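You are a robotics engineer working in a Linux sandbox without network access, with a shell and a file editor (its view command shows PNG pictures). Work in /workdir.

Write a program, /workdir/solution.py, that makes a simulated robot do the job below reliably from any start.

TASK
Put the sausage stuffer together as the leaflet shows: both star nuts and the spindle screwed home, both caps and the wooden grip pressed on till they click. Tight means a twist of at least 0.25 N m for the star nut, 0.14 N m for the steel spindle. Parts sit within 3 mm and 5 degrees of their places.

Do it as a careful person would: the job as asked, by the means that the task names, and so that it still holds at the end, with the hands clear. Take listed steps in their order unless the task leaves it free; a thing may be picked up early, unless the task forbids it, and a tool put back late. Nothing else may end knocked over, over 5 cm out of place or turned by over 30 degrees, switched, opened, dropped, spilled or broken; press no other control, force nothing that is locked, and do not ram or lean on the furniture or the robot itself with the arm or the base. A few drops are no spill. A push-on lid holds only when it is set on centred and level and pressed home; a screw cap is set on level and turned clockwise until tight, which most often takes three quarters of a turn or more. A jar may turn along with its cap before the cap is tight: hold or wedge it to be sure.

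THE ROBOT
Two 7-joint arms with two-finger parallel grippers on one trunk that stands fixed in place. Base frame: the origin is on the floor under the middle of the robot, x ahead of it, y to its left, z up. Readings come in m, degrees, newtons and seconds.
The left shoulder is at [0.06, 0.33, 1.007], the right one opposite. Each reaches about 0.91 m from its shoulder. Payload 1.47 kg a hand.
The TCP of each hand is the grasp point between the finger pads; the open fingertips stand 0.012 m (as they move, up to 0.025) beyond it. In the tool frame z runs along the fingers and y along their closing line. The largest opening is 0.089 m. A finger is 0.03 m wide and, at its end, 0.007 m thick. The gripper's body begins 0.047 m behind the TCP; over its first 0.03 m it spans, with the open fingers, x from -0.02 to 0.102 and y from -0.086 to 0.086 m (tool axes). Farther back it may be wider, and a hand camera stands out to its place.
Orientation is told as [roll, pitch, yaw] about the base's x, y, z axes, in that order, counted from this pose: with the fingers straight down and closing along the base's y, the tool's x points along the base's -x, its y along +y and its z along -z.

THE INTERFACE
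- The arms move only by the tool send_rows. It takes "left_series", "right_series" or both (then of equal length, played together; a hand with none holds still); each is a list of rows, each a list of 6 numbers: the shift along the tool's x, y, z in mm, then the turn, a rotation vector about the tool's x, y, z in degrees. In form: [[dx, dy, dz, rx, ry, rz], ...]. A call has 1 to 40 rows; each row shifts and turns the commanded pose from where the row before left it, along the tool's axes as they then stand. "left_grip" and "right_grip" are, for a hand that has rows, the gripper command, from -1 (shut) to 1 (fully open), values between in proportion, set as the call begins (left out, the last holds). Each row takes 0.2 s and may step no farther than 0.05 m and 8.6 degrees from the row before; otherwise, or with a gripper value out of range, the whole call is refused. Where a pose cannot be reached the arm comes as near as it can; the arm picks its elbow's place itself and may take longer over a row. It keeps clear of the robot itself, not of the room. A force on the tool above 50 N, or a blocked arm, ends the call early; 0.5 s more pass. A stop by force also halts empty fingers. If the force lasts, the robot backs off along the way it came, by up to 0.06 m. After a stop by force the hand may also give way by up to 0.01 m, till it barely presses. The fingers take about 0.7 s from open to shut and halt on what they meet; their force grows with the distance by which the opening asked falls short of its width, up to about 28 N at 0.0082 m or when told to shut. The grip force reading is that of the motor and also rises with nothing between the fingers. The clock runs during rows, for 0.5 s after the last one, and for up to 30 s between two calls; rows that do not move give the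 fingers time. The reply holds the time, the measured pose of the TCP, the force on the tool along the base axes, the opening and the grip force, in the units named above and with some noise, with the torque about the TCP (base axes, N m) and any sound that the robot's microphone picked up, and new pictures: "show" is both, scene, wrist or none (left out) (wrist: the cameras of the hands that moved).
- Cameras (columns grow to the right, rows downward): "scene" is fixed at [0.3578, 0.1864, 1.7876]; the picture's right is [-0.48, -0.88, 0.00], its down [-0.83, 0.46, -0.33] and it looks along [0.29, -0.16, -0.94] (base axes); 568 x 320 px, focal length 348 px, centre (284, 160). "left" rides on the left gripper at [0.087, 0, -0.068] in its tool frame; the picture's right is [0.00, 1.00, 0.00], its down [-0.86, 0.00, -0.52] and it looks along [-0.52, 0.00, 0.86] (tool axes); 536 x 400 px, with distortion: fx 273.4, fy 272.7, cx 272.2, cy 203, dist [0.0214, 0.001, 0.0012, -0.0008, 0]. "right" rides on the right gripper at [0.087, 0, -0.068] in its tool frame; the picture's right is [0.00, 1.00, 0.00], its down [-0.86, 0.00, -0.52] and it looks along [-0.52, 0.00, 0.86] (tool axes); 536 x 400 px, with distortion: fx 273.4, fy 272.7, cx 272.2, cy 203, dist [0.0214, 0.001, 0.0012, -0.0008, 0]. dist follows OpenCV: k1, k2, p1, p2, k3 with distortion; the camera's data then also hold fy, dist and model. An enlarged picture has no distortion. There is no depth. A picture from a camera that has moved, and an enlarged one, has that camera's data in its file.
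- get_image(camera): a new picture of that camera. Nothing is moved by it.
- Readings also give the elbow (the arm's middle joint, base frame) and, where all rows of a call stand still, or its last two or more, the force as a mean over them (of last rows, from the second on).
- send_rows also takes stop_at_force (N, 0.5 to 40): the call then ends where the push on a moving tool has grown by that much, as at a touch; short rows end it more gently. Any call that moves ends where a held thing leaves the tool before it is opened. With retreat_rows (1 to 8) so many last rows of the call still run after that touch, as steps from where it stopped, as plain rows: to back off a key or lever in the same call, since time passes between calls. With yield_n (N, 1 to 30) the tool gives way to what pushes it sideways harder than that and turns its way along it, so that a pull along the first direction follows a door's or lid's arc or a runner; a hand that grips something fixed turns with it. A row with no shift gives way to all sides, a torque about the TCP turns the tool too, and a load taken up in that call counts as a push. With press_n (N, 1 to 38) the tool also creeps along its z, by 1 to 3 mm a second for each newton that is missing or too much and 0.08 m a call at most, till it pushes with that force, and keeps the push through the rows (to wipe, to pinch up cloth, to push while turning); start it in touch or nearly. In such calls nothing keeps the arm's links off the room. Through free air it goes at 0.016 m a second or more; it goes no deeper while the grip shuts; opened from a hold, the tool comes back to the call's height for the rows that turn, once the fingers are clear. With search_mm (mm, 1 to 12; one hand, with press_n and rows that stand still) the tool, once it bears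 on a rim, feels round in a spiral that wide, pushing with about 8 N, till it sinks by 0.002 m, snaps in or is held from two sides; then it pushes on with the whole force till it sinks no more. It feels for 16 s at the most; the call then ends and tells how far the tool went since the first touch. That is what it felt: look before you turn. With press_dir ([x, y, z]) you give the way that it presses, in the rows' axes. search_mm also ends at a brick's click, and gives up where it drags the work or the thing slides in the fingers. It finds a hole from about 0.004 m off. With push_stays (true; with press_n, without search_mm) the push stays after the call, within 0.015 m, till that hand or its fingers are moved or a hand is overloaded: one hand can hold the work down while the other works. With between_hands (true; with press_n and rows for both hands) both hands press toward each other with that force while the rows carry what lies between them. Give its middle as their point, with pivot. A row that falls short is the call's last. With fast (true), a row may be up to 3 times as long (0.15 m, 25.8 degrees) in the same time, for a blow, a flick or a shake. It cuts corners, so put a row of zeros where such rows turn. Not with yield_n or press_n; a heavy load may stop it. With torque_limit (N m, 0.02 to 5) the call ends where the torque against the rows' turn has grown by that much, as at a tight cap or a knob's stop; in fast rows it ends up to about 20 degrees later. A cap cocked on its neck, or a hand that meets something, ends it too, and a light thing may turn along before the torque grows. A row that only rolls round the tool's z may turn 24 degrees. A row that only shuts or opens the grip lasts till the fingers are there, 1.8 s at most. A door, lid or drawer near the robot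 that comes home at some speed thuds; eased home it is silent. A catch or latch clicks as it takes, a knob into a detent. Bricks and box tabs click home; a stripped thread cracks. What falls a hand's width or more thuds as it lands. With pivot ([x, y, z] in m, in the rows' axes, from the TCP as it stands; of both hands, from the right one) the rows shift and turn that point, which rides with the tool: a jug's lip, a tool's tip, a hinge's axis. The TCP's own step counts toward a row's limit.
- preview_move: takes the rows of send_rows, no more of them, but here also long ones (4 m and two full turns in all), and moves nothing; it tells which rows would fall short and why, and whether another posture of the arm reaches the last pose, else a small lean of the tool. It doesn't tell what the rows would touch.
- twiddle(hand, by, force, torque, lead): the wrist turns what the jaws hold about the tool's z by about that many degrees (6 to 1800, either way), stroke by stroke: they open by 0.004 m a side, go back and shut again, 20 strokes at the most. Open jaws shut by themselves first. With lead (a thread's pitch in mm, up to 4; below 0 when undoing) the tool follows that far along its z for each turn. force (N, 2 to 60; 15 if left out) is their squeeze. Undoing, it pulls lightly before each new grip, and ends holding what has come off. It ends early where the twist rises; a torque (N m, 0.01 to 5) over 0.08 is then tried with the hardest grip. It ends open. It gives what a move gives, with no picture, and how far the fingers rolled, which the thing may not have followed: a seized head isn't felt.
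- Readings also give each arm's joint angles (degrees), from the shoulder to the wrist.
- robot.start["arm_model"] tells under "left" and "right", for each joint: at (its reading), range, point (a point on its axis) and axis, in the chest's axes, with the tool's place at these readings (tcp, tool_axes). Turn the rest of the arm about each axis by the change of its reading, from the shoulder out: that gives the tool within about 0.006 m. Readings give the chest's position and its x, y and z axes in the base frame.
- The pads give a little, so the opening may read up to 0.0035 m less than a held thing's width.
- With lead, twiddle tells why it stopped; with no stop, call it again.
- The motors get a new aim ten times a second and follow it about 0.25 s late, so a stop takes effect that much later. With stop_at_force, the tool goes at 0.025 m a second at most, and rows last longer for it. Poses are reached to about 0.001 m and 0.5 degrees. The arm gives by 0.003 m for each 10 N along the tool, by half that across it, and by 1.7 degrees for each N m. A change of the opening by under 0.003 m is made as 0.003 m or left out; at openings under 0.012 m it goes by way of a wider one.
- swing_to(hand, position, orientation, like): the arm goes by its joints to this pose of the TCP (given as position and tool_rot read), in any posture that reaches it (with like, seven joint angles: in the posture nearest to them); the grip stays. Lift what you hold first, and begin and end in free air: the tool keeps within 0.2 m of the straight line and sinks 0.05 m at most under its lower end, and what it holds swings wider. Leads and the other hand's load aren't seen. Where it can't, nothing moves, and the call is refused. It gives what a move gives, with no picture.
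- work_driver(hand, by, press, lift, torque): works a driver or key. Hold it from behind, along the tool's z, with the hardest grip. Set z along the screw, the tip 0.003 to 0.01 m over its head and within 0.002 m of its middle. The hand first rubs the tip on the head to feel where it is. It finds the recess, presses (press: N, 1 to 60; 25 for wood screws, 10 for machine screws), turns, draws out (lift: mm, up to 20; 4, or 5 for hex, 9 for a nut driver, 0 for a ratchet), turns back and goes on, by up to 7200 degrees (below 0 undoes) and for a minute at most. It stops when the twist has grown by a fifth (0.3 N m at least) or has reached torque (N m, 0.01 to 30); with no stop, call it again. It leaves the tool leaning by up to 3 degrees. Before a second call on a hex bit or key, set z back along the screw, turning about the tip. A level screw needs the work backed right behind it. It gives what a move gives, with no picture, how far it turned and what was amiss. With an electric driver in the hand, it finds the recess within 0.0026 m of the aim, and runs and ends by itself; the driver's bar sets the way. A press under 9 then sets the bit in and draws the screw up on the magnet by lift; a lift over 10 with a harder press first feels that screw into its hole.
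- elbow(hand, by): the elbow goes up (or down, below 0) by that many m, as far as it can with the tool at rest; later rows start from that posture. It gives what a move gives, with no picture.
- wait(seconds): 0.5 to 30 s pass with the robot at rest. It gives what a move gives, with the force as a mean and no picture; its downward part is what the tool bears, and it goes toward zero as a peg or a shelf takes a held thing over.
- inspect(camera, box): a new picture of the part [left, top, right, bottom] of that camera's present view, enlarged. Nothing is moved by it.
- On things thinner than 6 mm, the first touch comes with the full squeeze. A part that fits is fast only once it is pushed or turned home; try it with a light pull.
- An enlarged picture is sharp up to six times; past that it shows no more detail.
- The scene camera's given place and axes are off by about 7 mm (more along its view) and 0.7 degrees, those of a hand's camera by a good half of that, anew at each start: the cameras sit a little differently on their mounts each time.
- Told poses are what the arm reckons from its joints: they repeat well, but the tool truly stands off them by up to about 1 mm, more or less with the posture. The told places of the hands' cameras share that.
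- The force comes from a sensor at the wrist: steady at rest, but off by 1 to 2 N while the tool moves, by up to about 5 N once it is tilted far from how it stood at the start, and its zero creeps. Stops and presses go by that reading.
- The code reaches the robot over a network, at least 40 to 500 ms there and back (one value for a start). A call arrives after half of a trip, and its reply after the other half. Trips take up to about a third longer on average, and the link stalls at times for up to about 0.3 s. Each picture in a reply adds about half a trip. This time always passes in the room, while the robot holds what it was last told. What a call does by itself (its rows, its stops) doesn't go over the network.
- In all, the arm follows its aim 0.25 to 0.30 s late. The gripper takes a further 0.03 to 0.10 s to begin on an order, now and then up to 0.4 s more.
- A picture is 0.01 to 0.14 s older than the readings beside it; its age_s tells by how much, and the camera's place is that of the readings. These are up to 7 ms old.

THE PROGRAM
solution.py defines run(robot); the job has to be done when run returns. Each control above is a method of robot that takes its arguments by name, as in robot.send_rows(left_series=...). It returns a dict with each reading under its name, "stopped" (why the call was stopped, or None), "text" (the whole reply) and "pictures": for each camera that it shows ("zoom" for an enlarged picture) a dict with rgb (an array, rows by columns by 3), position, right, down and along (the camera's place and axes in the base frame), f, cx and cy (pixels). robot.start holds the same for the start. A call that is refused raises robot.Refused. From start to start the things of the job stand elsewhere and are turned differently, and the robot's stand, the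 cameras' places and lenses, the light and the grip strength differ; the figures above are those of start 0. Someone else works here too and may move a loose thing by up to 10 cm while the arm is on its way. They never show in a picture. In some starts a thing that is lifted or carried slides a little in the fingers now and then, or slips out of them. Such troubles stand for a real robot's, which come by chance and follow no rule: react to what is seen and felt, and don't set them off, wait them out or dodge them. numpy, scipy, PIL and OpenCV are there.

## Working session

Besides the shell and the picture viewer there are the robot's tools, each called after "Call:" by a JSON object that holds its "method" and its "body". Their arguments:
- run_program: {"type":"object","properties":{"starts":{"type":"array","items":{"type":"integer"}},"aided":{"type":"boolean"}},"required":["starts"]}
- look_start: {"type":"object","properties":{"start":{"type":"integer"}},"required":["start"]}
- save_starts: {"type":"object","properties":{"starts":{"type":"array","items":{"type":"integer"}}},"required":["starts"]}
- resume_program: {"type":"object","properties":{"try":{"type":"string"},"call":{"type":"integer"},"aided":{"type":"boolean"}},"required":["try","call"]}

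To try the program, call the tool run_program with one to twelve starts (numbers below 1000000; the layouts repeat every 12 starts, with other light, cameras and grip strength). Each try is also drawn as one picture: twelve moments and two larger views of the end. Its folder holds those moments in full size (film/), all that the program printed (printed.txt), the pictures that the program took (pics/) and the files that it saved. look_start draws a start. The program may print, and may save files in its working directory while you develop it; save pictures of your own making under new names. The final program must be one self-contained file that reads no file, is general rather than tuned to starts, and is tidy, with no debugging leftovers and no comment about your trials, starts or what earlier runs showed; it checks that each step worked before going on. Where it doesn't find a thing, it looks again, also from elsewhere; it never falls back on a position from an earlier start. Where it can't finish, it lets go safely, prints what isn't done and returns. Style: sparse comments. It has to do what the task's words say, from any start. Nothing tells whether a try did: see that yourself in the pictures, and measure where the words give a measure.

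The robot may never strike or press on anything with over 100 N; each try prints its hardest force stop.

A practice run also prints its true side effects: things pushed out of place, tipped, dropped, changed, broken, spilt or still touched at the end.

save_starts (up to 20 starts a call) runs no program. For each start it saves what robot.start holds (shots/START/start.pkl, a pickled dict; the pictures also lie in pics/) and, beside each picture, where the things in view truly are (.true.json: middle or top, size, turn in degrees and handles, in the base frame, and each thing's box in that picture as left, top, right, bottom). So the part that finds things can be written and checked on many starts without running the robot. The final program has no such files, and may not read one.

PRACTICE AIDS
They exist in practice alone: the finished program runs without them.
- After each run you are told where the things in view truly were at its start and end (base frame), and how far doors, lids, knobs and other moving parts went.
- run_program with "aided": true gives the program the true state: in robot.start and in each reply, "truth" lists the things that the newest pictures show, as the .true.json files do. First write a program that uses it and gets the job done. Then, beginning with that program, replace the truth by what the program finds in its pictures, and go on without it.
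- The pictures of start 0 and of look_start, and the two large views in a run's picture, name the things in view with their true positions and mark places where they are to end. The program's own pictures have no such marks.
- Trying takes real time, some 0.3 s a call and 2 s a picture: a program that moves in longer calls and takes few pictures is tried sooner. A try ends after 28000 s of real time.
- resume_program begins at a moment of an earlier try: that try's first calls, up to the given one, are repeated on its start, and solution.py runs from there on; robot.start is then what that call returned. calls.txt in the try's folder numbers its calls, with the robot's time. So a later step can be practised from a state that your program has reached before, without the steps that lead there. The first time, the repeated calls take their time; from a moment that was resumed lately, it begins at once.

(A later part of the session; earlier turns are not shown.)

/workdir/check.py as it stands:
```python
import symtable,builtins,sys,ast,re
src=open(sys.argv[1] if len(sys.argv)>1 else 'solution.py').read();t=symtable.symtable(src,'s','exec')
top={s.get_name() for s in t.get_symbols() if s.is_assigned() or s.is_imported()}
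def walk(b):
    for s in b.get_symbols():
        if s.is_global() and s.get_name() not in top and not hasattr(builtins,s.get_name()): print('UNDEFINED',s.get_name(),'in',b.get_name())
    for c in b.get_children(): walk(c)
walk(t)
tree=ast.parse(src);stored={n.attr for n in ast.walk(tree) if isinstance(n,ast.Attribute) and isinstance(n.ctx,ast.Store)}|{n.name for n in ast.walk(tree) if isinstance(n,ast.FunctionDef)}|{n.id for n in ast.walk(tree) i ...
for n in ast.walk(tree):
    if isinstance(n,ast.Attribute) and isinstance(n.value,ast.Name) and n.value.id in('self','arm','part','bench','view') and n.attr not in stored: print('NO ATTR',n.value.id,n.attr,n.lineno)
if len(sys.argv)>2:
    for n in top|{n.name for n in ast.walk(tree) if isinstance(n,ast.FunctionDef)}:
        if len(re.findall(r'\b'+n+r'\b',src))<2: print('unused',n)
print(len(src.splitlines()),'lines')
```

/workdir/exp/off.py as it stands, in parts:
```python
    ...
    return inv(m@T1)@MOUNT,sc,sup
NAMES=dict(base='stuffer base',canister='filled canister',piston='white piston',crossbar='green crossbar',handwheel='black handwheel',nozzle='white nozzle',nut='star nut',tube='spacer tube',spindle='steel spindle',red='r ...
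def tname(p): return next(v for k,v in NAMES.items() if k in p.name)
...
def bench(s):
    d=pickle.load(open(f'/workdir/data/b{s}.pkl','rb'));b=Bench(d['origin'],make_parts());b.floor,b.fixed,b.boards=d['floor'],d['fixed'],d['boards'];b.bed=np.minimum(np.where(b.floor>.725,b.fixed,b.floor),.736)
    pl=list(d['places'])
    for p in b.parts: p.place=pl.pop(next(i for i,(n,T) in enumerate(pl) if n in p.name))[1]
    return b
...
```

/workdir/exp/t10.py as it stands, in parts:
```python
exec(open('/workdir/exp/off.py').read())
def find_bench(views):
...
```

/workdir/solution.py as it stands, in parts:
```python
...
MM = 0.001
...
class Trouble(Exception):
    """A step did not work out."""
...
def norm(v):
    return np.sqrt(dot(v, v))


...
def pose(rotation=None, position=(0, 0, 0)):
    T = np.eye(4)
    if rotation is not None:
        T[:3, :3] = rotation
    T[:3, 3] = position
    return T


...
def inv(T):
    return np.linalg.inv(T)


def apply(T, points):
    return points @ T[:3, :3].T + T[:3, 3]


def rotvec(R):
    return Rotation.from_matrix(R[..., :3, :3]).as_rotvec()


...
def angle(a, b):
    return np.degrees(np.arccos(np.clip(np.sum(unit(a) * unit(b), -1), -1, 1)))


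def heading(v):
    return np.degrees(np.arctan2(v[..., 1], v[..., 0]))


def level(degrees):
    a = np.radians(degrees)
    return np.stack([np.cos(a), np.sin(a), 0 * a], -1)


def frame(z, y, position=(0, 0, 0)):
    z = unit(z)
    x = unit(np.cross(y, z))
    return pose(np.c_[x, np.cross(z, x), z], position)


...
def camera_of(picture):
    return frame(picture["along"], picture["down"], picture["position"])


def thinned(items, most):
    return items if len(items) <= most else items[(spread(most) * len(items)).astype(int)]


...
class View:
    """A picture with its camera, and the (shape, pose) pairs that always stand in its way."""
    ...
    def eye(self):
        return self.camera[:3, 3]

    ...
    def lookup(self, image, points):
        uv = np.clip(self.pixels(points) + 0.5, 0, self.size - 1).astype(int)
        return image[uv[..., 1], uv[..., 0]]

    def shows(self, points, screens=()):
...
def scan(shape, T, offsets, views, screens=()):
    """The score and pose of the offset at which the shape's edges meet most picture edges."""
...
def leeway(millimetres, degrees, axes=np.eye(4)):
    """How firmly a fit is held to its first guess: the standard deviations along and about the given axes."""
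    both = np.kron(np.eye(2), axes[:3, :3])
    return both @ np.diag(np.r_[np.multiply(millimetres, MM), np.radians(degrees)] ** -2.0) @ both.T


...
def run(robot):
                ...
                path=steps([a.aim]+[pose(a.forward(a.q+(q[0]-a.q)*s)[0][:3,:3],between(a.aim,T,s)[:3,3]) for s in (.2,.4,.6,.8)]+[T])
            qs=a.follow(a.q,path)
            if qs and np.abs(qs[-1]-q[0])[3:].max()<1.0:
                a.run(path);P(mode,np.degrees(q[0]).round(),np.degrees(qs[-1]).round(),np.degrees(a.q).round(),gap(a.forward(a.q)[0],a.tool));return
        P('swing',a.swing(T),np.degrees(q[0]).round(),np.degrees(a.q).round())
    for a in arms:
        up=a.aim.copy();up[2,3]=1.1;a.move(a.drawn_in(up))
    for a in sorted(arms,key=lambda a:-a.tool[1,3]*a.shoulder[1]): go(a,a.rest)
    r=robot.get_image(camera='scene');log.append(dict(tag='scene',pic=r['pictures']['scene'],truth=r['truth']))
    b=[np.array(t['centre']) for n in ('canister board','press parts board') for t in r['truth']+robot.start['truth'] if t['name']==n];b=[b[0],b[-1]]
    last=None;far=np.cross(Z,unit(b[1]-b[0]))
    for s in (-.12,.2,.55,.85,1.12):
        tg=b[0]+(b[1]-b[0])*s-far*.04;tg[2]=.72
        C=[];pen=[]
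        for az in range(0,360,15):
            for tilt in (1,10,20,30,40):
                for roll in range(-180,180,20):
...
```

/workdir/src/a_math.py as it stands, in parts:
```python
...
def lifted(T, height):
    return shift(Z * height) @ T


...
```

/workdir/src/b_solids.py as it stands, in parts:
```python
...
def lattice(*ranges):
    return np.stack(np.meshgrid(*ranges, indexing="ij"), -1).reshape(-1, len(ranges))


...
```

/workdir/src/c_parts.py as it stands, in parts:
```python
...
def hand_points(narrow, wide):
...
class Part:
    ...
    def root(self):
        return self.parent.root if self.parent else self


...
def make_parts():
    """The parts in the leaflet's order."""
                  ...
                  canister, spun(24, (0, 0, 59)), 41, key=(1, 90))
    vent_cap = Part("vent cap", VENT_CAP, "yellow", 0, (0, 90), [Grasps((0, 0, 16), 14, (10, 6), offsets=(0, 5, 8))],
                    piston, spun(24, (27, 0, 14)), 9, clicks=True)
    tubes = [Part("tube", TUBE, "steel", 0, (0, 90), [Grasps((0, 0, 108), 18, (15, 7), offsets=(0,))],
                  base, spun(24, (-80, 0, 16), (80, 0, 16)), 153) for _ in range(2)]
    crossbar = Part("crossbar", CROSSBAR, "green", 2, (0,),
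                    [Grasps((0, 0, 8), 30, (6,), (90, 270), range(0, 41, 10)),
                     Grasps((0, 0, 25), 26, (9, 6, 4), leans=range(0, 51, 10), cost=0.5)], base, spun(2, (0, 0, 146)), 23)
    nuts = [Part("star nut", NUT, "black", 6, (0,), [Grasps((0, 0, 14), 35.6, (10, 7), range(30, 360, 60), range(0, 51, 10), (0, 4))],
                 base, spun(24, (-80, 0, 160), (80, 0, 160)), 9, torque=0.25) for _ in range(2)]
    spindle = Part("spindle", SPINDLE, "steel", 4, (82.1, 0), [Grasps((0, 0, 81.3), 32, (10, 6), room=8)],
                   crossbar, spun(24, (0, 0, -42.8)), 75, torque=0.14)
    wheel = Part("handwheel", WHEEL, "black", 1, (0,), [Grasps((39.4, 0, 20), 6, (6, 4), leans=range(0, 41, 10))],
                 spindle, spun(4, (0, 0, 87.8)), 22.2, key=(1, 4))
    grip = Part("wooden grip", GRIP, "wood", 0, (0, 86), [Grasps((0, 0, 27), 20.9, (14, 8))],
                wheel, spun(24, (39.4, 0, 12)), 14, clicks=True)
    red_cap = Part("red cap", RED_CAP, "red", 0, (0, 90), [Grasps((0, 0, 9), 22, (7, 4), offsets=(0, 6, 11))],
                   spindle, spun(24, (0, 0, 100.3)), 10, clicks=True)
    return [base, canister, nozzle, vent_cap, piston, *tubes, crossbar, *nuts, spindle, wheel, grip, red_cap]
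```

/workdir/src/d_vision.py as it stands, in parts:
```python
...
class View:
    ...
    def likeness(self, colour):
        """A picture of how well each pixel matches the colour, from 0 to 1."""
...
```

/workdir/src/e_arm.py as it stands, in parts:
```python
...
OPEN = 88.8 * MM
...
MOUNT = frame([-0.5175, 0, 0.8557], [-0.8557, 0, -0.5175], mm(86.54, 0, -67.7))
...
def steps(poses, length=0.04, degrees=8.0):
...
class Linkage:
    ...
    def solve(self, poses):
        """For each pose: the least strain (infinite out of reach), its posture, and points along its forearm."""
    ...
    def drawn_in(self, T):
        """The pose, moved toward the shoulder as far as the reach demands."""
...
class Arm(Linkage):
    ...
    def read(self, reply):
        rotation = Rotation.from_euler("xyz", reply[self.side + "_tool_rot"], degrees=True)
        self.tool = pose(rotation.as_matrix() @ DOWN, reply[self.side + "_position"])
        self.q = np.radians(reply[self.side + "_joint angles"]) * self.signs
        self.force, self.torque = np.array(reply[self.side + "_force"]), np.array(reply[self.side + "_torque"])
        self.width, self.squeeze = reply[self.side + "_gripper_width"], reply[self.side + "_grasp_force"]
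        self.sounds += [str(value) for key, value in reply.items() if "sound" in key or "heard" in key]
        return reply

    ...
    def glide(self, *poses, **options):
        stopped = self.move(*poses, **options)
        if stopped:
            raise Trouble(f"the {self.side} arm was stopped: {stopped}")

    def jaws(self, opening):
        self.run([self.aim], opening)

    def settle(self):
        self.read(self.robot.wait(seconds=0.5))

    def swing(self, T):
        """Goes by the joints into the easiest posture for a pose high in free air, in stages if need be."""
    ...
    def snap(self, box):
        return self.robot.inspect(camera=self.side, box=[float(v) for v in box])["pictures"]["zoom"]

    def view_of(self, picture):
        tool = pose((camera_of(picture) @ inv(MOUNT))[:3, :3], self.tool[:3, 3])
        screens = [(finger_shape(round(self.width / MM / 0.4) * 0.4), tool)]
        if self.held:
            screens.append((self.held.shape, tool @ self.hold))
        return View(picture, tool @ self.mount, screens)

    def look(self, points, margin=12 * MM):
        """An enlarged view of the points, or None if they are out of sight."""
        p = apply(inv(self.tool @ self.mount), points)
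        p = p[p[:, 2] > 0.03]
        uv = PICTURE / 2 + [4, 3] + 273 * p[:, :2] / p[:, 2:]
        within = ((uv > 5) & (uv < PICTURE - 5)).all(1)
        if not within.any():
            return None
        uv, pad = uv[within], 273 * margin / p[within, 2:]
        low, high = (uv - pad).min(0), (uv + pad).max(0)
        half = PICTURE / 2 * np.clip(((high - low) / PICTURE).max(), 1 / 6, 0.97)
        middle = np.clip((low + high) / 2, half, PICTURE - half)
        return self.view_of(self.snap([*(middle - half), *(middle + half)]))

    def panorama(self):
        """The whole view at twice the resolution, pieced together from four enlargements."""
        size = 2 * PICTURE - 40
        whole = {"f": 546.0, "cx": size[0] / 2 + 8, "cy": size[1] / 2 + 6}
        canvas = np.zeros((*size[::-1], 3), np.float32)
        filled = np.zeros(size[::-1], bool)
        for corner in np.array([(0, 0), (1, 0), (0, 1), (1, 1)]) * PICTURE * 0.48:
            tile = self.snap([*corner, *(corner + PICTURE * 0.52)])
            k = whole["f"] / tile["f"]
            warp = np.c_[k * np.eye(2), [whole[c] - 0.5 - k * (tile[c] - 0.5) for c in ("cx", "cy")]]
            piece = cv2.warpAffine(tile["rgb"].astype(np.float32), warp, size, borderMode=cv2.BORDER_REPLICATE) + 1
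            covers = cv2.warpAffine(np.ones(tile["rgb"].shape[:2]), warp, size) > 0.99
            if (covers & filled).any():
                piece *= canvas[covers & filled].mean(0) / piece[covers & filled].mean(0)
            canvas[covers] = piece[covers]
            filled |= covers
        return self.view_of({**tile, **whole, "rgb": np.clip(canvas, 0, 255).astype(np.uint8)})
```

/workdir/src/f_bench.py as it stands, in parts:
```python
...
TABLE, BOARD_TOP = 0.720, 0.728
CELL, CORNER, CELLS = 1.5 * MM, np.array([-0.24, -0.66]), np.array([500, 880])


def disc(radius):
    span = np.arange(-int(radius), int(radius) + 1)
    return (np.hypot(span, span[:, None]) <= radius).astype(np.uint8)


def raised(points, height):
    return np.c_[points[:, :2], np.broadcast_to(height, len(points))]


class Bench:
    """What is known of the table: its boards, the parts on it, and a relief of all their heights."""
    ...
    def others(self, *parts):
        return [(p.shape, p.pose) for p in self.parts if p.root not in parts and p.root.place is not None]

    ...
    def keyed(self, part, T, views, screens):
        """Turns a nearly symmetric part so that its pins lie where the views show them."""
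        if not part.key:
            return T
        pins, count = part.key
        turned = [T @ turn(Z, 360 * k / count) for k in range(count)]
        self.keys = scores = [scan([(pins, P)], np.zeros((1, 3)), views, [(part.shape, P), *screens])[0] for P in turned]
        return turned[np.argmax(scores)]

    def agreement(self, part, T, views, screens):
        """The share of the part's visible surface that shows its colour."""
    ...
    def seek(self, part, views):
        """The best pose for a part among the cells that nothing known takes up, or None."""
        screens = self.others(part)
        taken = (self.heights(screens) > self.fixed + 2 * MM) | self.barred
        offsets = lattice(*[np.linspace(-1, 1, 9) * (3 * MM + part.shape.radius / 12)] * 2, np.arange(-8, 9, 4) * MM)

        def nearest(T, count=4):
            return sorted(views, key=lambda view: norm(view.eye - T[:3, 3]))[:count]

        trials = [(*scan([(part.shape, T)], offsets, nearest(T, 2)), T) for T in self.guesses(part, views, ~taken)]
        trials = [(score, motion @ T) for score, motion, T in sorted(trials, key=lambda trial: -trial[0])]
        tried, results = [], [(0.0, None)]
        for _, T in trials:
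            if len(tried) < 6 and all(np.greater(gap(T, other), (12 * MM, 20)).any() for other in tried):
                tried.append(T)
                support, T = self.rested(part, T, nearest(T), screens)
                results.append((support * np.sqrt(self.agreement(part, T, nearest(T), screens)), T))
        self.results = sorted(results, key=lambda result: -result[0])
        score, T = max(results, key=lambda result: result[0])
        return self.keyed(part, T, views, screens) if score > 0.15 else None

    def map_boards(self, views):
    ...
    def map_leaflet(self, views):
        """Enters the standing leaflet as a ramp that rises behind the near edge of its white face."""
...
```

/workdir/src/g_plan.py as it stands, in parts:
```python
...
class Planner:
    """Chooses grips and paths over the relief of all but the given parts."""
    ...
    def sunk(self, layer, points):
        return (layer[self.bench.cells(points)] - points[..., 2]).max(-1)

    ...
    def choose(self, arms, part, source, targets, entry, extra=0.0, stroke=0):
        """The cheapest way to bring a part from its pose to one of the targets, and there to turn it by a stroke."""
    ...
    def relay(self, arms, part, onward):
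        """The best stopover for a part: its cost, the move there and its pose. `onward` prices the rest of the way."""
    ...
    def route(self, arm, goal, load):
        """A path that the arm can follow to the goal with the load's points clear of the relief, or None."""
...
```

```bash
cd /workdir && cat > src/h_job.py <<'E'

# ---------------------------------------------------------------- the job

HIGH = 1.10


def find_bench(view):
    """The frame of the two blue boards, x away from the robot, or None if the scene view shows too little of them."""
    places = raised(lattice(np.arange(-20, 220), np.arange(-220, 220)) * 0.005, BOARD_TOP)
    blue = (view.lookup(view.likeness("blue"), places) > 0.3) & view.shows(places) & (norm(places[:, :2]) > 0.4)
    blue = np.uint8(blue).reshape(-1, 440)
    for operation, radius in ((cv2.MORPH_OPEN, 1), (cv2.MORPH_CLOSE, 5), (cv2.MORPH_OPEN, 5)):
        blue = cv2.morphologyEx(blue, operation, disc(radius))
    if blue.sum() < 500:
        return None
    corners = raised(cv2.boxPoints(cv2.minAreaRect(np.float32(places[blue.ravel() > 0, :2]))), 0)
    side, middle = max(corners[1:3] - corners[:2], key=norm), corners.mean(0)
    return frame(Z, side * np.sign(np.cross(middle, side)[2]), middle) if 0.7 < norm(side) < 1.1 else None


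def at_height(T, height):
    return lifted(T, height - T[2, 3])


class Job:
    def __init__(self, robot):
        self.robot, self.parts = robot, make_parts()
        self.arms = [Arm(robot, "right"), Arm(robot, "left")]
        self.bench = Bench(np.eye(4), self.parts)
        self.active = None
        self.surveys = 0

    # ------------------------------------------------------------ moving about

    def use(self, arm):
        if self.active not in (None, arm):
            self.travel(self.active, self.active.rest)
        self.active = arm

    def travel(self, arm, goal):
        planner = Planner(self.bench, arm.held)
        load = [hand_points(*[round(arm.width / MM)] * 2)]
        load += [apply(T, thinned(shape.cloud, 500)) for shape, T in self.bench.group(arm.held, arm.hold)] if arm.held else []
        path = planner.route(arm, goal, np.concatenate(load))
        if path is None:
            height = HIGH + (arm.held.shape.radius if arm.held else 0)
            arm.glide(*(arm.drawn_in(T) for T in steps([arm.aim, at_height(arm.aim, height)], 0.02)))
            if arm.swing(arm.drawn_in(at_height(goal, height))):
                path = planner.route(arm, goal, np.concatenate(load))
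        if path is None:
            raise Trouble(f"the {arm.side} arm found no way")
        arm.glide(*path)

    # ------------------------------------------------------------ looking

    def begin(self):
        for arm in self.arms:
            arm.glide(arm.drawn_in(at_height(arm.aim, HIGH)))
        for arm in sorted(self.arms, key=lambda arm: -arm.tool[1, 3] * arm.shoulder[1]):
            self.travel(arm, arm.rest)
        picture = self.robot.get_image(camera="scene")["pictures"]["scene"]
        origin = find_bench(View(picture, camera_of(picture)))
        self.bench = Bench(origin, self.parts)
        distances = [norm((arm.shoulder - origin[:3, 3])[:2]) for arm in self.arms]
        self.arms = [arm for arm, distance in zip(self.arms, distances) if distance <= max(0.8, min(distances))]

    def vantage(self, arm, spot, roll):
        """A tool pose from which the hand's camera looks down on the spot."""
        ways = lattice(np.arange(0, 360, 20), [1, 10, 20, 30, 40], [0, 180])
        looks = level(ways[:, 0]) * np.tan(np.radians(ways[:, 1:2])) - Z
        poses = [frame(look, level(heading(self.bench.origin[:3, 0]) + roll + flip), spot - 0.43 * look) @ inv(MOUNT)
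                 for look, flip in zip(looks, ways[:, 2])]
        return poses[np.argmin(arm.solve(np.array(poses))[0] + (ways[:, 1] / 20) ** 2)]

    def panoramas(self):
        self.surveys += 1
        sign, views = (-1) ** self.surveys, []
        stations = zip([0.02, -0.04, 0.09, -0.04, 0.09, 0.0][::sign], np.linspace(-0.4, 0.4, 6), [20, -20, 0, 20, 0, -20])
        for arm, share in zip(self.arms, np.array_split(list(stations), len(self.arms))):
            self.use(arm)
            shots = []
            for x, y, roll in share:
                self.travel(arm, self.vantage(arm, apply(self.bench.origin, np.array([x, y, TABLE])), roll * sign))
                arm.jaws(OPEN)
                shots.append(arm.panorama())
            if arm.mount is MOUNT:
                arm.calibrate([picture for picture, _ in shots])
            views += [arm.view_of(*shot) for shot in shots]
        return views

    def survey(self):
        """Finds every loose part afresh, from other vantages if one stays hidden."""
        for _ in range(3):
            missing = self.bench.update(self.panoramas())
            if not missing:
                return
        raise Trouble("not found: " + ", ".join(missing))

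    def view(self, arm, part, T):
        arm.settle()
        view = arm.look(np.concatenate([apply(P, shape.cloud) for shape, P in self.bench.group(part, T)]))
        return [view] if view else []

    def measure(self, part, views):
        """Corrects the pose of a loose part from close views."""
        group, screens = self.bench.group(part, part.pose), self.bench.others(part)
        span = np.arange(-6, 6.1, 1) * MM
        T = scan(group, lattice(span, span, [0]), views, screens)[1] @ part.pose
        support, motion = refine(self.bench.group(part, T), views, leeway([3, 3, 1], [1, 1, 4]), screens)
        if support * np.sqrt(self.bench.agreement(part, motion @ T, views, screens)) < 0.08:
            raise Trouble(f"the {part.name} is not where it was")
        part.place = motion @ T

    def measure_hold(self, arm):
        """Corrects where the part sits between the fingers."""
        part, T = arm.held, arm.tool @ arm.hold
        views = self.view(arm, part, T)
        views[0].screens.pop()
        T = arm.tool @ arm.hold
        support, motion = refine(self.bench.group(part, T), views, leeway([1, 0.3, 1], [0.7, 3, 1.5], arm.tool), sway=0.0005)
        arm.hold = inv(arm.tool) @ motion @ T

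    # ------------------------------------------------------------ handling

    def pick(self, part, move):
        arm, grasps = move.arm, move.grasps
        self.use(arm)
        arm.jaws(grasps.opening * MM)
        planner = Planner(self.bench)
        clear = planner.sunk(planner.layers[-1], apply(part.pose @ move.grasp, hand_points(grasps.width, grasps.opening)))
        views = []
        for lift in (0.05, 0.008):
            self.travel(arm, arm.drawn_in(lifted(part.pose @ move.grasp, clear + lift)))
            views += self.view(arm, part, part.pose)
            self.measure(part, views)
        goal = part.pose @ move.grasp
        arm.glide(lifted(goal, clear))
        arm.glide(goal, length=3 * MM, stop_at_force=8)
        arm.jaws(0)
        arm.settle()
        if not -4.5 < arm.width / MM - grasps.width < 2:
            raise Trouble(f"the {part.name} was not gripped")
        arm.held, arm.hold = part, inv(move.grasp)
        arm.glide(lifted(arm.aim, 0.025), length=6 * MM)
        self.measure_hold(arm)

    def release(self, arm, grasps):
        arm.jaws(grasps.opening * MM)
        arm.held = None

    def rise(self, arm):
        planner = Planner(self.bench)
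        clear = planner.sunk(planner.layers[-1], apply(arm.aim, hand_points(0, round(arm.width / MM))))
        arm.glide(*(arm.drawn_in(T) for T in steps([arm.aim, lifted(arm.aim, max(clear, 0) + 0.01)], 0.01)))

    def set_down(self, move, T):
        arm, part = move.arm, move.arm.held
        self.travel(arm, lifted(T, 0.015) @ inv(arm.hold))
        self.measure_hold(arm)
        arm.glide(lifted(T, 4 * MM) @ inv(arm.hold))
        arm.move(lifted(arm.aim, -8 * MM), length=MM, stop_at_force=3)
        part.place = T
        self.release(arm, move.grasps)
        self.rise(arm)

    def free_seats(self, part):
        taken = [other.place[:3, 3] for other in self.parts if other.name == part.name and other.parent]
        return np.array([seat for seat in part.seats if all(norm(seat[:3, 3] - spot) > 0.02 for spot in taken)])

    def fit(self, part):
        seats = self.free_seats(part)
        extra = 3.0 * (np.arange(len(seats)) > 0) if part.name == "piston" else 0.0
        for _ in range(3):
            planner = Planner(self.bench, part)

            def onward(source):
                return planner.choose(self.arms, part, source, part.host.pose @ seats, part.entry, extra,
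                                      60 if part.name == "star nut" else 0)

            move = onward(part.pose)
            if move.cost < 7:
                break
            cost, stopover, T = planner.relay(self.arms, part, lambda source: onward(source).cost)
            if cost + 2 >= move.cost:
                break
            self.pick(part, stopover)
            self.set_down(stopover, T)
        if move.arm is None:
            raise Trouble(f"no grip reaches the {part.name}")
        self.pick(part, move)
        self.offer(move.arm, part, seats[move.index])
        self.insert(move, part, seats[move.index])

    def offer(self, arm, part, seat):
        """Brings the held part just above the mouth of its seat, as the hand's camera sees both."""
        host, views = part.host, []
        for lift in (0.05, 0.015):
            self.travel(arm, arm.drawn_in(lifted(host.pose @ seat, part.entry + lift) @ inv(arm.hold)))
            views += self.view(arm, host.root, host.root.pose)
            self.measure(host.root, views)
        self.measure_hold(arm)
        arm.glide(lifted(host.pose @ seat, part.entry + 5 * MM) @ inv(arm.hold))

    def insert(self, move, part, seat):
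        arm = move.arm
        goal = part.host.pose @ seat @ inv(arm.hold)
        arm.move(lifted(goal, -2 * MM), length=2 * MM, stop_at_force=5)
        if part.clicks or arm.tool[2, 3] - goal[2, 3] > 2 * MM:
            arm.run([arm.aim] * 10, press_n=26, search_mm=3)
        part.parent, part.place = part.host, seat
        self.release(arm, move.grasps)
        self.rise(arm)

    def assemble(self):
        self.begin()
        self.survey()
        for part in self.parts[1:]:
            self.fit(part)


def run(robot):
    Job(robot).assemble()
E
python3 - <<'E'
import os;os.chdir('/workdir')
s=open('src/e_arm.py').read()
s=s.replace('''    def view_of(self, picture):
        tool = pose((camera_of(picture) @ inv(MOUNT))[:3, :3], self.tool[:3, 3])''','''    def view_of(self, picture, position):
        tool = pose((camera_of(picture) @ inv(MOUNT))[:3, :3], position)''')
s=s.replace("return self.view_of(self.snap([*(middle - half), *(middle + half)]))","return self.view_of(self.snap([*(middle - half), *(middle + half)]), self.tool[:3, 3])")
s=s.replace('''"""The whole view at twice the resolution, pieced together from four enlargements."""''','''"""The whole picture at twice the resolution, pieced together from four enlargements, and the tool's place."""''')
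s=s.replace('''        return self.view_of({**tile, **whole, "rgb": np.clip(canvas, 0, 255).astype(np.uint8)})
''','''        return {**tile, **whole, "rgb": np.clip(canvas, 0, 255).astype(np.uint8)}, self.tool[:3, 3]

    def calibrate(self, pictures):
        """Finds how the camera sits on its mount from the outline of the open fingers."""
        views = [View(picture, MOUNT) for picture in pictures]
        across = np.arange(-15, 15.1, 1.5)
        offsets = lattice(across, across, np.arange(-28, 28.1, 2)) @ MOUNT[:3, :3].T * MM
        rough = scan([(FINGER_EDGES, np.eye(4))], offsets, views)[1]
        support, fine = refine([(FINGER_EDGES, rough)], views, leeway([10] * 3, [1] * 3),
                               reaches=(1.5, 1.5, 1, 1, 0.6, 0.6, 0.4, 0.4), sway=1e-5)
        self.mount = inv(fine @ rough) @ MOUNT
''')
open('src/e_arm.py','w').write(s)
s=open('src/f_bench.py').read()
s=s.replace("self.keys = scores","scores").replace("        self.results = sorted(results, key=lambda result: -result[0])\n","")
s=s.rstrip()+'''

    def update(self, views):
        """Checks the known loose parts against the views and seeks the others. Gives the names of those not found."""
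        if not self.boards:
            self.map_boards(views)
        self.map_leaflet(views)
        loose = sorted((part for part in self.parts if not part.parent), key=lambda part: SEARCH_ORDER.index(part.colour))
        for part in loose:
            part.place = None
        for part in loose:
            part.place = self.seek(part, views)
        return [part.name for part in loose if part.place is None]

'''
s=s.replace('''np.array([500, 880])
''','''np.array([500, 880])
SEARCH_ORDER = "green", "pink", "white", "black", "red", "yellow", "steel", "wood"
''').replace("key=lambda part: SEARCH_ORDER.index(part.colour))","\n                       key=lambda part: (SEARCH_ORDER.index(part.colour), -len(part.shape.cloud)))").replace("if not part.parent), \n","if not part.parent),\n")
open('src/f_bench.py','w').write(s)
E
cat > exp/dev.py <<'E'

# ---- development harness (not part of the final program)
import pickle, time, traceback
np.set_printoptions(precision=1, suppress=True, linewidth=220, legacy='1.25')
OUT = open('out.txt', 'w'); RAW = open('raw.txt', 'w'); T0 = time.time()
NAMES = dict(base='stuffer base', canister='filled canister', piston='white piston', crossbar='green crossbar', handwheel='black handwheel', nozzle='white nozzle', nut='star nut', tube='spacer tube', spindle='steel spindle', red='red wheel cap', vent='yellow vent cap', grip='wooden grip')
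def P(*a): print(*a, file=OUT, flush=True)
class Spy:
    def __init__(s, r, n=0): s.r, s.n, s.start, s.Refused, s.truth, s.last = r, n, r.start, r.Refused, [], None
    def __getattr__(s, k):
        def f(**kw):
            s.n += 1
            rep = getattr(s.r, k)(**kw); s.last = rep
            if rep.get('truth'): s.truth = rep['truth']
            if k not in ('inspect', 'get_image'):
                a = JOB.active.side if JOB.active else 'left'
                o = {q.replace(a + '_', ''): (len(v) if 'series' in q else np.round(v, 2).tolist() if q != 'hand' else v) for q, v in kw.items()}
                print(s.n, k, o, f"t{rep['clock']:.0f}", np.array(rep[a + '_position']) * 1e3, 'F', np.array(rep[a + '_force']), 'Mz', rep[a + '_torque'][2], 'w', round(rep[a + '_gripper_width'] * 1e3, 1), 'g', rep[a + '_grasp_force'], rep['stopped'] or '', {q: v for q, v in rep.items() if not q.startswith(('left_', 'right_', 'chest')) and q not in ('clock', 'stopped', 'text', 'pictures', 'truth')} or '', file=RAW, flush=True)
            return rep
        return f
def err(part, T):
    c = apply(T, part.shape.middle); name = next(v for k, v in NAMES.items() if k in part.name)
    us = [u for u in JOB.robot.truth if u['name'] == name]
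    if not us: return ''
    u = min(us, key=lambda u: norm(c - u['centre']))
    return f"err {(c - u['centre']) * 1e3} tilt {angle(T[:3, 2], Z):.1f}/{u['tilt']} yaw {heading(T[:3, 0]):.1f}/{u['yaw']:.0f}"
SUP = [0]; _refine = refine
def refine(*a, **k):
    r = _refine(*a, **k); SUP[0] = r[0]; return r
REC = [0]
def state(): return dict(places=[(p.parent is not None, p.place) for p in JOB.parts], arms=[(a.side, a.mount, a.aim, a.tool, a.width, a.held and JOB.parts.index(a.held), a.hold) for a in JOB.arms], active=JOB.active and JOB.active.side, surveys=JOB.surveys, n=JOB.robot.n)
def record(tag, part, views, before):
    REC[0] += 1
    pickle.dump(dict(part=JOB.parts.index(part), before=before, after=state(), truth=JOB.robot.truth, views=[(dict(rgb=v.rgb, f=v.f, cx=v.centre[0] + .5, cy=v.centre[1] + .5), v.camera, v.screens[0][1], v.w) for v in views]), open(f'r{REC[0]:03d}_{tag}.pkl', 'wb'))
    return f'r{REC[0]}'
def checkpoint(name, **more):
    b = JOB.bench
    pickle.dump(dict(state(), bench={k: v for k, v in vars(b).items() if k not in ('parts', 'places')}, **more), open(f'ck{JOB.robot.n}.pkl', 'wb')); P(f'== ck {JOB.robot.n} {name} [{time.time() - T0:.0f}s]')
def wrap(cls, name):
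    def deco(f):
        old = getattr(cls, name); setattr(cls, name, lambda *a, **k: f(old, *a, **k))
    return deco
LASTV = []
@wrap(Arm, 'view_of')
def _(old, a, *x):
    v = old(a, *x); v.w = a.width; LASTV[:] = [v]; return v
@wrap(Arm, 'calibrate')
def _(old, a, *x):
    r = old(a, *x); d = inv(MOUNT) @ a.mount; P('mount', a.side, d[:3, 3] * 1e3, rotvec(d) * 1e3, f'{SUP[0]:.2f}'); return r
@wrap(Bench, 'update')
def _(old, b, views):
    s = state(); r = old(b, views); P('survey', record('survey', JOB.parts[0], views, s), 'missing', r); return r
@wrap(Job, 'measure')
def _(old, j, part, views, *x, **k):
    s, T = state(), part.pose
    try: return old(j, part, views, *x, **k)
    finally: P('  see', part.name, record('see', part, views, s), f'{SUP[0]:.2f}', (part.pose - T)[:3, 3] * 1e3, err(part, part.pose))
@wrap(Job, 'measure_hold')
def _(old, j, arm, *x, **k):
    s, H, part = state(), arm.hold, arm.held
    try: return old(j, arm, *x, **k)
    finally: P('  hold', record('hold', part, LASTV, s), f'{SUP[0]:.2f} w{arm.width * 1e3:.1f}', (apply(arm.hold, part.shape.middle) - apply(H, part.shape.middle)) * 1e3, np.degrees(rotvec(arm.hold @ inv(H))), err(part, arm.tool @ arm.hold))
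@wrap(Job, 'pick')
def _(old, j, part, m):
    P(' pick', part.name, m.arm.side, f'cost {m.cost:.1f} tilt {angle((part.pose @ m.grasp)[:3, 2], -Z):.0f} call {j.robot.n}'); return old(j, part, m)
@wrap(Job, 'insert')
def _(old, j, m, part, seat):
    checkpoint('insert ' + part.name, insert=(part.grasps.index(m.grasps), m.grasp, seat)); return old(j, m, part, seat)
@wrap(Job, 'fit')
def _(old, j, part):
    checkpoint('fit ' + part.name)
    if part.name == UNTIL: raise SystemError('until')
    return old(j, part)
def run(robot):
    global JOB
    JOB = None; spy = Spy(robot); JOB = j = Job(spy)
    try:
        if RESUME:
            d = pickle.load(open(RESUME, 'rb')); spy.n = d['n']; j.bench = Bench(d['bench']['origin'], j.parts); vars(j.bench).update(d['bench']); j.surveys = d['surveys']
            for p, (fitted, T) in zip(j.parts, d['places']): p.parent, p.place = p.host if fitted else None, T
            j.arms = [a for a in j.arms if a.side in [x[0] for x in d['arms']]]
            for a, (side, a.mount, a.aim, _, _, held, a.hold) in zip(j.arms, d['arms']):
                a.held = held and j.parts[held]
                if side == d['active']: j.active = a
            m = d.get('insert') and Move(0, j.active, j.active.held.grasps[d['insert'][0]], d['insert'][1], 0)
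            if 'trial' in globals(): return trial(j, m, d.get('insert') and d['insert'][2])
            if m: j.insert(m, j.active.held, d['insert'][2])
            j.begin = lambda: None
            real = j.survey; j.survey = lambda: setattr(j, 'survey', real)
        j.assemble()
    except Exception: P(''.join(traceback.format_exc().splitlines(True)[-7:]))
    P(f'end call {spy.n} [{time.time() - T0:.0f}s]')
E
cat > build.py <<'E'
"""build.py [final] [until=NAME] [resume=RUN:CALL] [trial=FILE]"""
import sys,glob,os
o=dict((a.split('=')+[1])[:2] for a in sys.argv[1:])
s=''.join(open(f).read().strip('\n')+'\n\n\n' for f in sorted(glob.glob('/workdir/src/*.py'))).rstrip()+'\n'
if 'final' not in o:
    r=o.get('resume') and glob.glob('/workdir/runs/%s*/**/ck%s.pkl'%tuple(o['resume'].split(':')),recursive=True)[0]
    s+=f"\nUNTIL={o.get('until')!r};RESUME={r!r};JOB=None\n"+open('/workdir/exp/dev.py').read()+(open(o['trial']).read() if 'trial' in o else '')
open('/workdir/solution.py','w').write(s);os.system('python3 /workdir/check.py /workdir/solution.py | grep -v "UNDEFINED trial"')
E
sed -i 's/        for part in self.parts\[1:\]:\n            self.fit(part)//' src/h_job.py
python3 - <<'E'
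s=open('/workdir/src/h_job.py').read()
s=s.replace("            self.fit(part)\n","            if not part.parent:\n                self.fit(part)\n")
open('/workdir/src/h_job.py','w').write(s)
E
python3 build.py until=crossbar
```

```text
1450 lines
```

Call:
{"method": "run_program", "body": {"starts": [4], "aided": true}}

```text
start 4: the program ran to its end; ended at 371 s after 181 calls; force stops 0; side effects: none; picture: runs/013_start4/film.png
truly, at the start (base frame, m): stuffer base middle [0.659, 0.084, 0.805], turned 164.0 degrees; filled canister middle [0.697, 0.405, 0.778], turned -90.0 degrees; white nozzle middle [0.72, 0.51, 0.745], turned -90.0 degrees; white piston middle [0.555, 0.307, 0.746], turned 51.0 degrees; green crossbar middle [0.655, -0.145, 0.744], turned -90.0 degrees; spacer tube middle [0.73, -0.105, 0.793], turned -90.0 degrees; spacer tube middle [0.73, -0.175, 0.793], turned -90.0 degrees; black handwheel middle [0.565, 0.498, 0.741], turned 92.0 degrees; star nut middle [0.553, -0.069, 0.738], turned 55.0 degrees; star nut middle [0.58, -0.133, 0.738], turned -90.0 degrees; yellow vent cap middle [0.655, -0.28, 0.741], turned 102.0 degrees; steel spindle middle [0.555, -0.32, 0.738], turned 67.0 degrees; red wheel cap middle [0.58, -0.198, 0.737], turned -90.0 degrees; wooden grip middle [0.552, -0.242, 0.748], turned -39.0 degrees; press parts board middle [0.66, -0.185, 0.739], turned -90.0 degrees; canister board middle [0.66, 0.405, 0.728], turned -90.0 degrees
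truly, at the end (base frame, m): stuffer base middle [0.659, 0.084, 0.805], turned 164.0 degrees; filled canister middle [0.655, 0.071, 0.786], turned 163.0 degrees; white nozzle middle [0.684, 0.172, 0.763], turned 163.0 degrees; white piston middle [0.657, 0.083, 0.824], turned 176.0 degrees; green crossbar middle [0.655, -0.145, 0.744], turned -90.0 degrees; spacer tube middle [0.73, -0.105, 0.793], turned -90.0 degrees; spacer tube middle [0.73, -0.175, 0.793], turned -90.0 degrees; black handwheel middle [0.565, 0.498, 0.741], turned 92.0 degrees; star nut middle [0.553, -0.069, 0.738], turned 55.0 degrees; star nut middle [0.58, -0.133, 0.738], turned -90.0 degrees; yellow vent cap middle [0.63, 0.085, 0.833], turned -120.0 degrees; steel spindle middle [0.555, -0.32, 0.738], turned 67.0 degrees; red wheel cap middle [0.58, -0.198, 0.737], turned -90.0 degrees; wooden grip middle [0.552, -0.242, 0.748], turned -39.0 degrees; press parts board middle [0.66, -0.185, 0.739], turned -90.0 degrees; leaflet middle [0.981, 0.001, 0.853], turned -108.0 degrees
```

```bash
cd /workdir && ls runs/013_start4 | head -50 | tr '\n' ' '; cat runs/013_start4/out.txt; grep -n "stop_at\|press" runs/013_start4/raw.txt | cut -c1-420
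```

```text
calls.txt ck145.pkl ck149.pkl ck172.pkl ck176.pkl ck45.pkl ck68.pkl ck72.pkl ck95.pkl ck98.pkl film film.png out.txt pics printed.txt r001_survey.pkl r002_see.pkl r003_see.pkl r004_hold.pkl r005_see.pkl r006_see.pkl r007_hold.pkl r008_see.pkl r009_see.pkl r010_hold.pkl r011_see.pkl r012_see.pkl r013_hold.pkl r014_see.pkl r015_see.pkl r016_hold.pkl r017_hold.pkl r018_see.pkl r019_see.pkl r020_hold.pkl r021_see.pkl r022_see.pkl r023_hold.pkl r024_see.pkl r025_see.pkl r026_hold.pkl r027_see.pkl r028_see.pkl r029_hold.pkl r030_see.pkl raw.txt solution.py mount right [-4.4 -3.8 -9.1] [-6.8  2.7  1.6] 0.93
mount left [ 1.4  1.9 -3.5] [0.6 1.3 6.1] 0.83
survey r1 missing []
== ck 45 fit canister [121s]
 pick canister left cost 0.0 tilt 0 call 45
  see canister r2 0.39 [0.4 1.  0.4] err [-0.8  0.2  0.4] tilt 0.3/0 yaw -90.5/-90
  see canister r3 0.41 [ 0.   0.1 -0. ] err [-0.9  0.3  0.4] tilt 0.2/0 yaw -90.4/-90
  hold r4 0.49 w84.9 [ 0.3  0.  -0.3] [-0.2 -0.3 -0.9] err [-1.2  0.9  0.8] tilt 0.4/0 yaw -89.4/-90
  see base r5 0.56 [0.4 2.5 0.6] err [-0.1 -0.  -1.6] tilt 0.9/0 yaw 163.1/164
  see base r6 0.63 [-0.  -1.6  1.4] err [-0.  -0.8 -0.2] tilt 0.4/0 yaw 163.7/164
  hold r7 0.53 w84.9 [ 0.1  0.1 -0.1] [-0.1 -0.1  0.3] err [1.2 0.5 0.7] tilt 0.9/0 yaw 162.6/162
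== ck 68 insert canister [154s]
== ck 72 fit nozzle [169s]
 pick nozzle left cost 1.0 tilt 0 call 72
  see nozzle r8 0.71 [ 0.4  0.  -1.4] err [-0.4 -0.3 -1. ] tilt 89.2/0 yaw -171.3/-90
  see nozzle r9 0.63 [-0.2  0.2 -0.2] err [-0.6 -0.1 -1.2] tilt 89.0/0 yaw -172.3/-90
  hold r10 0.64 w20.7 [-0.3 -0.3  0. ] [-0.1  0.1  0.2] err [-1.3  0.1 -0.8] tilt 88.9/0 yaw -176.4/-90
  see base r11 0.67 [ 0.6  0.5 -0.4] err [ 0.  -0.3 -0.6] tilt 0.3/0 yaw 163.7/164
  see base r12 0.65 [-0.1 -0.2  0.2] err [-0.2 -0.4 -0.4] tilt 0.2/0 yaw 163.7/164
  hold r13 0.52 w20.7 [0.  0.1 0.1] [0.1 0.1 0.2] err [ 0.6  1.5 -0.6] tilt 89.7/1 yaw 63.6/164
== ck 95 insert nozzle [191s]
== ck 98 fit vent cap [196s]
 pick vent cap right cost 3.3 tilt 0 call 98
  see vent cap r14 0.72 [ 0.6 -0.4 -0.4] err [-0.4  0.1 -0.4] tilt 0.1/0 yaw -14.0/102
  see vent cap r15 0.67 [-0.2 -0.2 -0.4] err [-0.6 -0.1 -0.8] tilt 0.2/0 yaw -13.9/102
  hold r16 0.72 w14.1 [-0.5 -0.   0.4] [-0.3 -0.3 -0. ] err [-0.6 -0.2 -0.6] tilt 0.2/0 yaw -14.1/102
  hold r17 0.67 w14.1 [-0.1  0.   0.1] [-0.1  0.3  0. ] err [-0.4  0.1 -0.2] tilt 0.3/0 yaw 29.8/146
 pick vent cap left cost 1.6 tilt 0 call 120
  see vent cap r18 0.69 [ 0.6 -0.4 -0. ] err [ 0.1 -0.4 -0. ] tilt 0.1/0 yaw 30.0/146
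  see vent cap r19 0.62 [-0.1 -0.1 -0.3] err [-0.  -0.6 -0.3] tilt 0.0/0 yaw 29.9/146
  hold r20 0.81 w13.5 [-0.1 -0.  -1.2] [0.1 0.1 0. ] err [-0.1 -0.6 -0.5] tilt 0.1/0 yaw 30.1/146
  see piston r21 0.59 [ 1.3 -0.2  0. ] err [ 0.1 -0.1  0. ] tilt 0.2/0 yaw 50.7/51
  see piston r22 0.58 [ 0.  0. -0.] err [ 0.1 -0.1  0. ] tilt 0.2/0 yaw 50.7/51
  hold r23 0.80 w13.5 [ 0.3 -0.  -0.2] [-0.  -0.3 -0. ] err [-0.1 -0.5 -0.6] tilt 0.5/0 yaw -9.4/110
== ck 145 insert vent cap [259s]
== ck 149 fit piston [270s]
 pick piston left cost 1.0 tilt 0 call 149
  see piston r24 0.65 [3.7 5.4 0.3] err [-0.2  0.2  0.3] tilt 0.3/0 yaw 52.3/52
  see piston r25 0.56 [-0.3 -0.  -0.2] err [-0.5  0.1  0.1] tilt 0.3/0 yaw 52.4/52
  hold r26 0.62 w27.9 [-0.4  0.   0.4] [-0.   0.4  0.3] err [ 0.1 -0.9 -0. ] tilt 0.2/0 yaw 52.3/52
  see base r27 0.53 [-0.6 -1.  -0.6] err [-1.6 -0.8 -1. ] tilt 0.8/0 yaw 163.3/164
  see base r28 0.53 [ 0.1  0.  -0.2] err [-1.8 -0.6 -1.2] tilt 1.0/0 yaw 163.3/164
  hold r29 0.61 w27.9 [ 0.1  0.  -0.1] [-0.  -0.3  0.1] err [ 0.9 -0.  -0.2] tilt 0.6/1 yaw 162.9/163
== ck 172 insert piston [297s]
== ck 176 fit tube [325s]
 pick tube right cost 1.8 tilt 15 call 176
  see tube r30 0.79 [0. 0. 0.] err [-0.3 -0.  -0.1] tilt 0.2/0 yaw 11.1/-90
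                                                                 ~^^^^^^^^^^^^^^
  File "solution.py", line 1414, in _
    try: return old(j, part, views, *x, **k)
                ~~~^^^^^^^^^^^^^^^^^^^^^^^^^
  File "solution.py", line 1244, in measure
    raise Trouble(f"the {part.name} is not where it was")
<run_path>.Trouble: the tube is not where it was

end call 181 [335s]
27:54 send_rows {'series': 13, 'stop_at_force': 8} t108 [685.6 405.1 807.9] F [0.  0.  0.1] Mz 0.01 w 88.8 g 0.0  {"left joints allow a turn about the tool's z of": [250.0, -150.0]}
38:69 send_rows {'series': 13, 'stop_at_force': 5} t130 [658.7  83.9 816.1] F [-0.2 -0.4 -4.9] Mz 0.01 w 84.9 g 23.2 stopped in row 13 (left hand): the force on the tool changed by as much as was asked; the commanded pose now lies on the row's line, as far along as the tool got {"left joints allow a turn about the tool's z of": [170.0, -220.0], 'stopped in row 13 (left hand)': "the force on the tool changed by as muc
39:70 send_rows {'series': 10, 'press_n': 26, 'search_mm': 3} t140 [657.8  83.7 799.6] F [ 1.8 -1.5 -3.6] Mz 0.03 w 84.3 g 23.0 stopped in row 10 (left hand): it sank and bears again, or is held from two sides; the commanded pose is now the measured one {"left joints allow a turn about the tool's z of": [170.0, -220.0], 'the left tool went since the first touch': [-0.0015, 0.0002, -0.0164], 'stopped in row 10 (left h
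48:81 send_rows {'series': 10, 'stop_at_force': 8} t160 [733.1 509.8 758.5] F [ 0.  -0.2  0. ] Mz 0.01 w 29.7 g 0.2  {"left joints allow a turn about the tool's z of": [170.0, -200.0]}
59:96 send_rows {'series': 23, 'stop_at_force': 5} t184 [681.6 161.2 777.1] F [-0.1 -1.1  0.6] Mz 0.0 w 20.7 g 23.8 stopped in row 23 (left hand): the force on the tool changed by as much as was asked; the commanded pose now lies on the row's line, as far along as the tool got {"left joints allow a turn about the tool's z of": [110.0, -290.0], 'stopped in row 23 (left hand)': "the force on the tool changed by as much
69:108 send_rows {'series': 8, 'stop_at_force': 8} t214 [ 654.7 -279.4  758. ] F [ 0.2 -0.5 -0.6] Mz 0.01 w 23.7 g 0.1  {"right joints allow a turn about the tool's z of": [280.0, -130.0]}
77:118 send_rows {'series': 9, 'stop_at_force': 3} t229 [533.3  -2.7 749.7] F [ 0.   0.  -0.2] Mz 0.01 w 14.1 g 24.5 stopped in row 8 (right hand): the force on the tool changed by as much as was asked; the commanded pose now lies on the row's line, as far along as the tool got {"right joints allow a turn about the tool's z of": [290.0, -120.0], 'stopped in row 8 (right hand)': "the force on the tool changed by as mu
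88:131 send_rows {'series': 8, 'stop_at_force': 8} t260 [534.    4.5 748.5] F [0.1 0.  0.3] Mz 0.01 w 24.0 g 0.1  {"left joints allow a turn about the tool's z of": [340.0, -80.0]}
99:146 send_rows {'series': 9, 'stop_at_force': 5} t282 [578.3 334.3 771.7] F [0.3 0.  1. ] Mz 0.0 w 13.5 g 23.7 stopped in row 9 (left hand): the force on the tool changed by as much as was asked; the commanded pose now lies on the row's line, as far along as the tool got {"left joints allow a turn about the tool's z of": [270.0, -160.0], 'stopped in row 9 (left hand)': "the force on the tool changed by as much as w
100:147 send_rows {'series': 10, 'press_n': 26, 'search_mm': 3} t290 [580.3 339.9 767.3] F [-0.2  0.   1. ] Mz 0.0 w 13.5 g 24.1 stopped in row 10 (left hand): it sank and bears again, or is held from two sides; the commanded pose is now the measured one {"left joints allow a turn about the tool's z of": [260.0, -160.0], 'the left tool went since the first touch': [0.0014, 0.0057, -0.004], 'heard': 'snap', 'stopped i
109:158 send_rows {'series': 9, 'stop_at_force': 8} t310 [558.7 311.4 770. ] F [ 0.2 -0.1  0. ] Mz 0.0 w 37.5 g 0.0  {"left joints allow a turn about the tool's z of": [110.0, -320.0]}
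120:173 send_rows {'series': 25, 'stop_at_force': 5} t332 [658.2  83.3 848.3] F [0.2 0.1 0.8] Mz 0.01 w 27.9 g 23.6 stopped in row 21 (left hand): the force on the tool changed by as much as was asked; the commanded pose now lies on the row's line, as far along as the tool got {"left joints allow a turn about the tool's z of": [220.0, -150.0], 'stopped in row 21 (left hand)': "the force on the tool changed by as much
121:174 send_rows {'series': 10, 'press_n': 26, 'search_mm': 3} t350 [657.1  83.4 846.5] F [ 6.1 -2.8  5.7] Mz 0.12 w 26.7 g 24.2  {"left joints allow a turn about the tool's z of": [220.0, -150.0], 'the left tool went since the first touch': [-0.0011, 0.0, -0.0018]}
```

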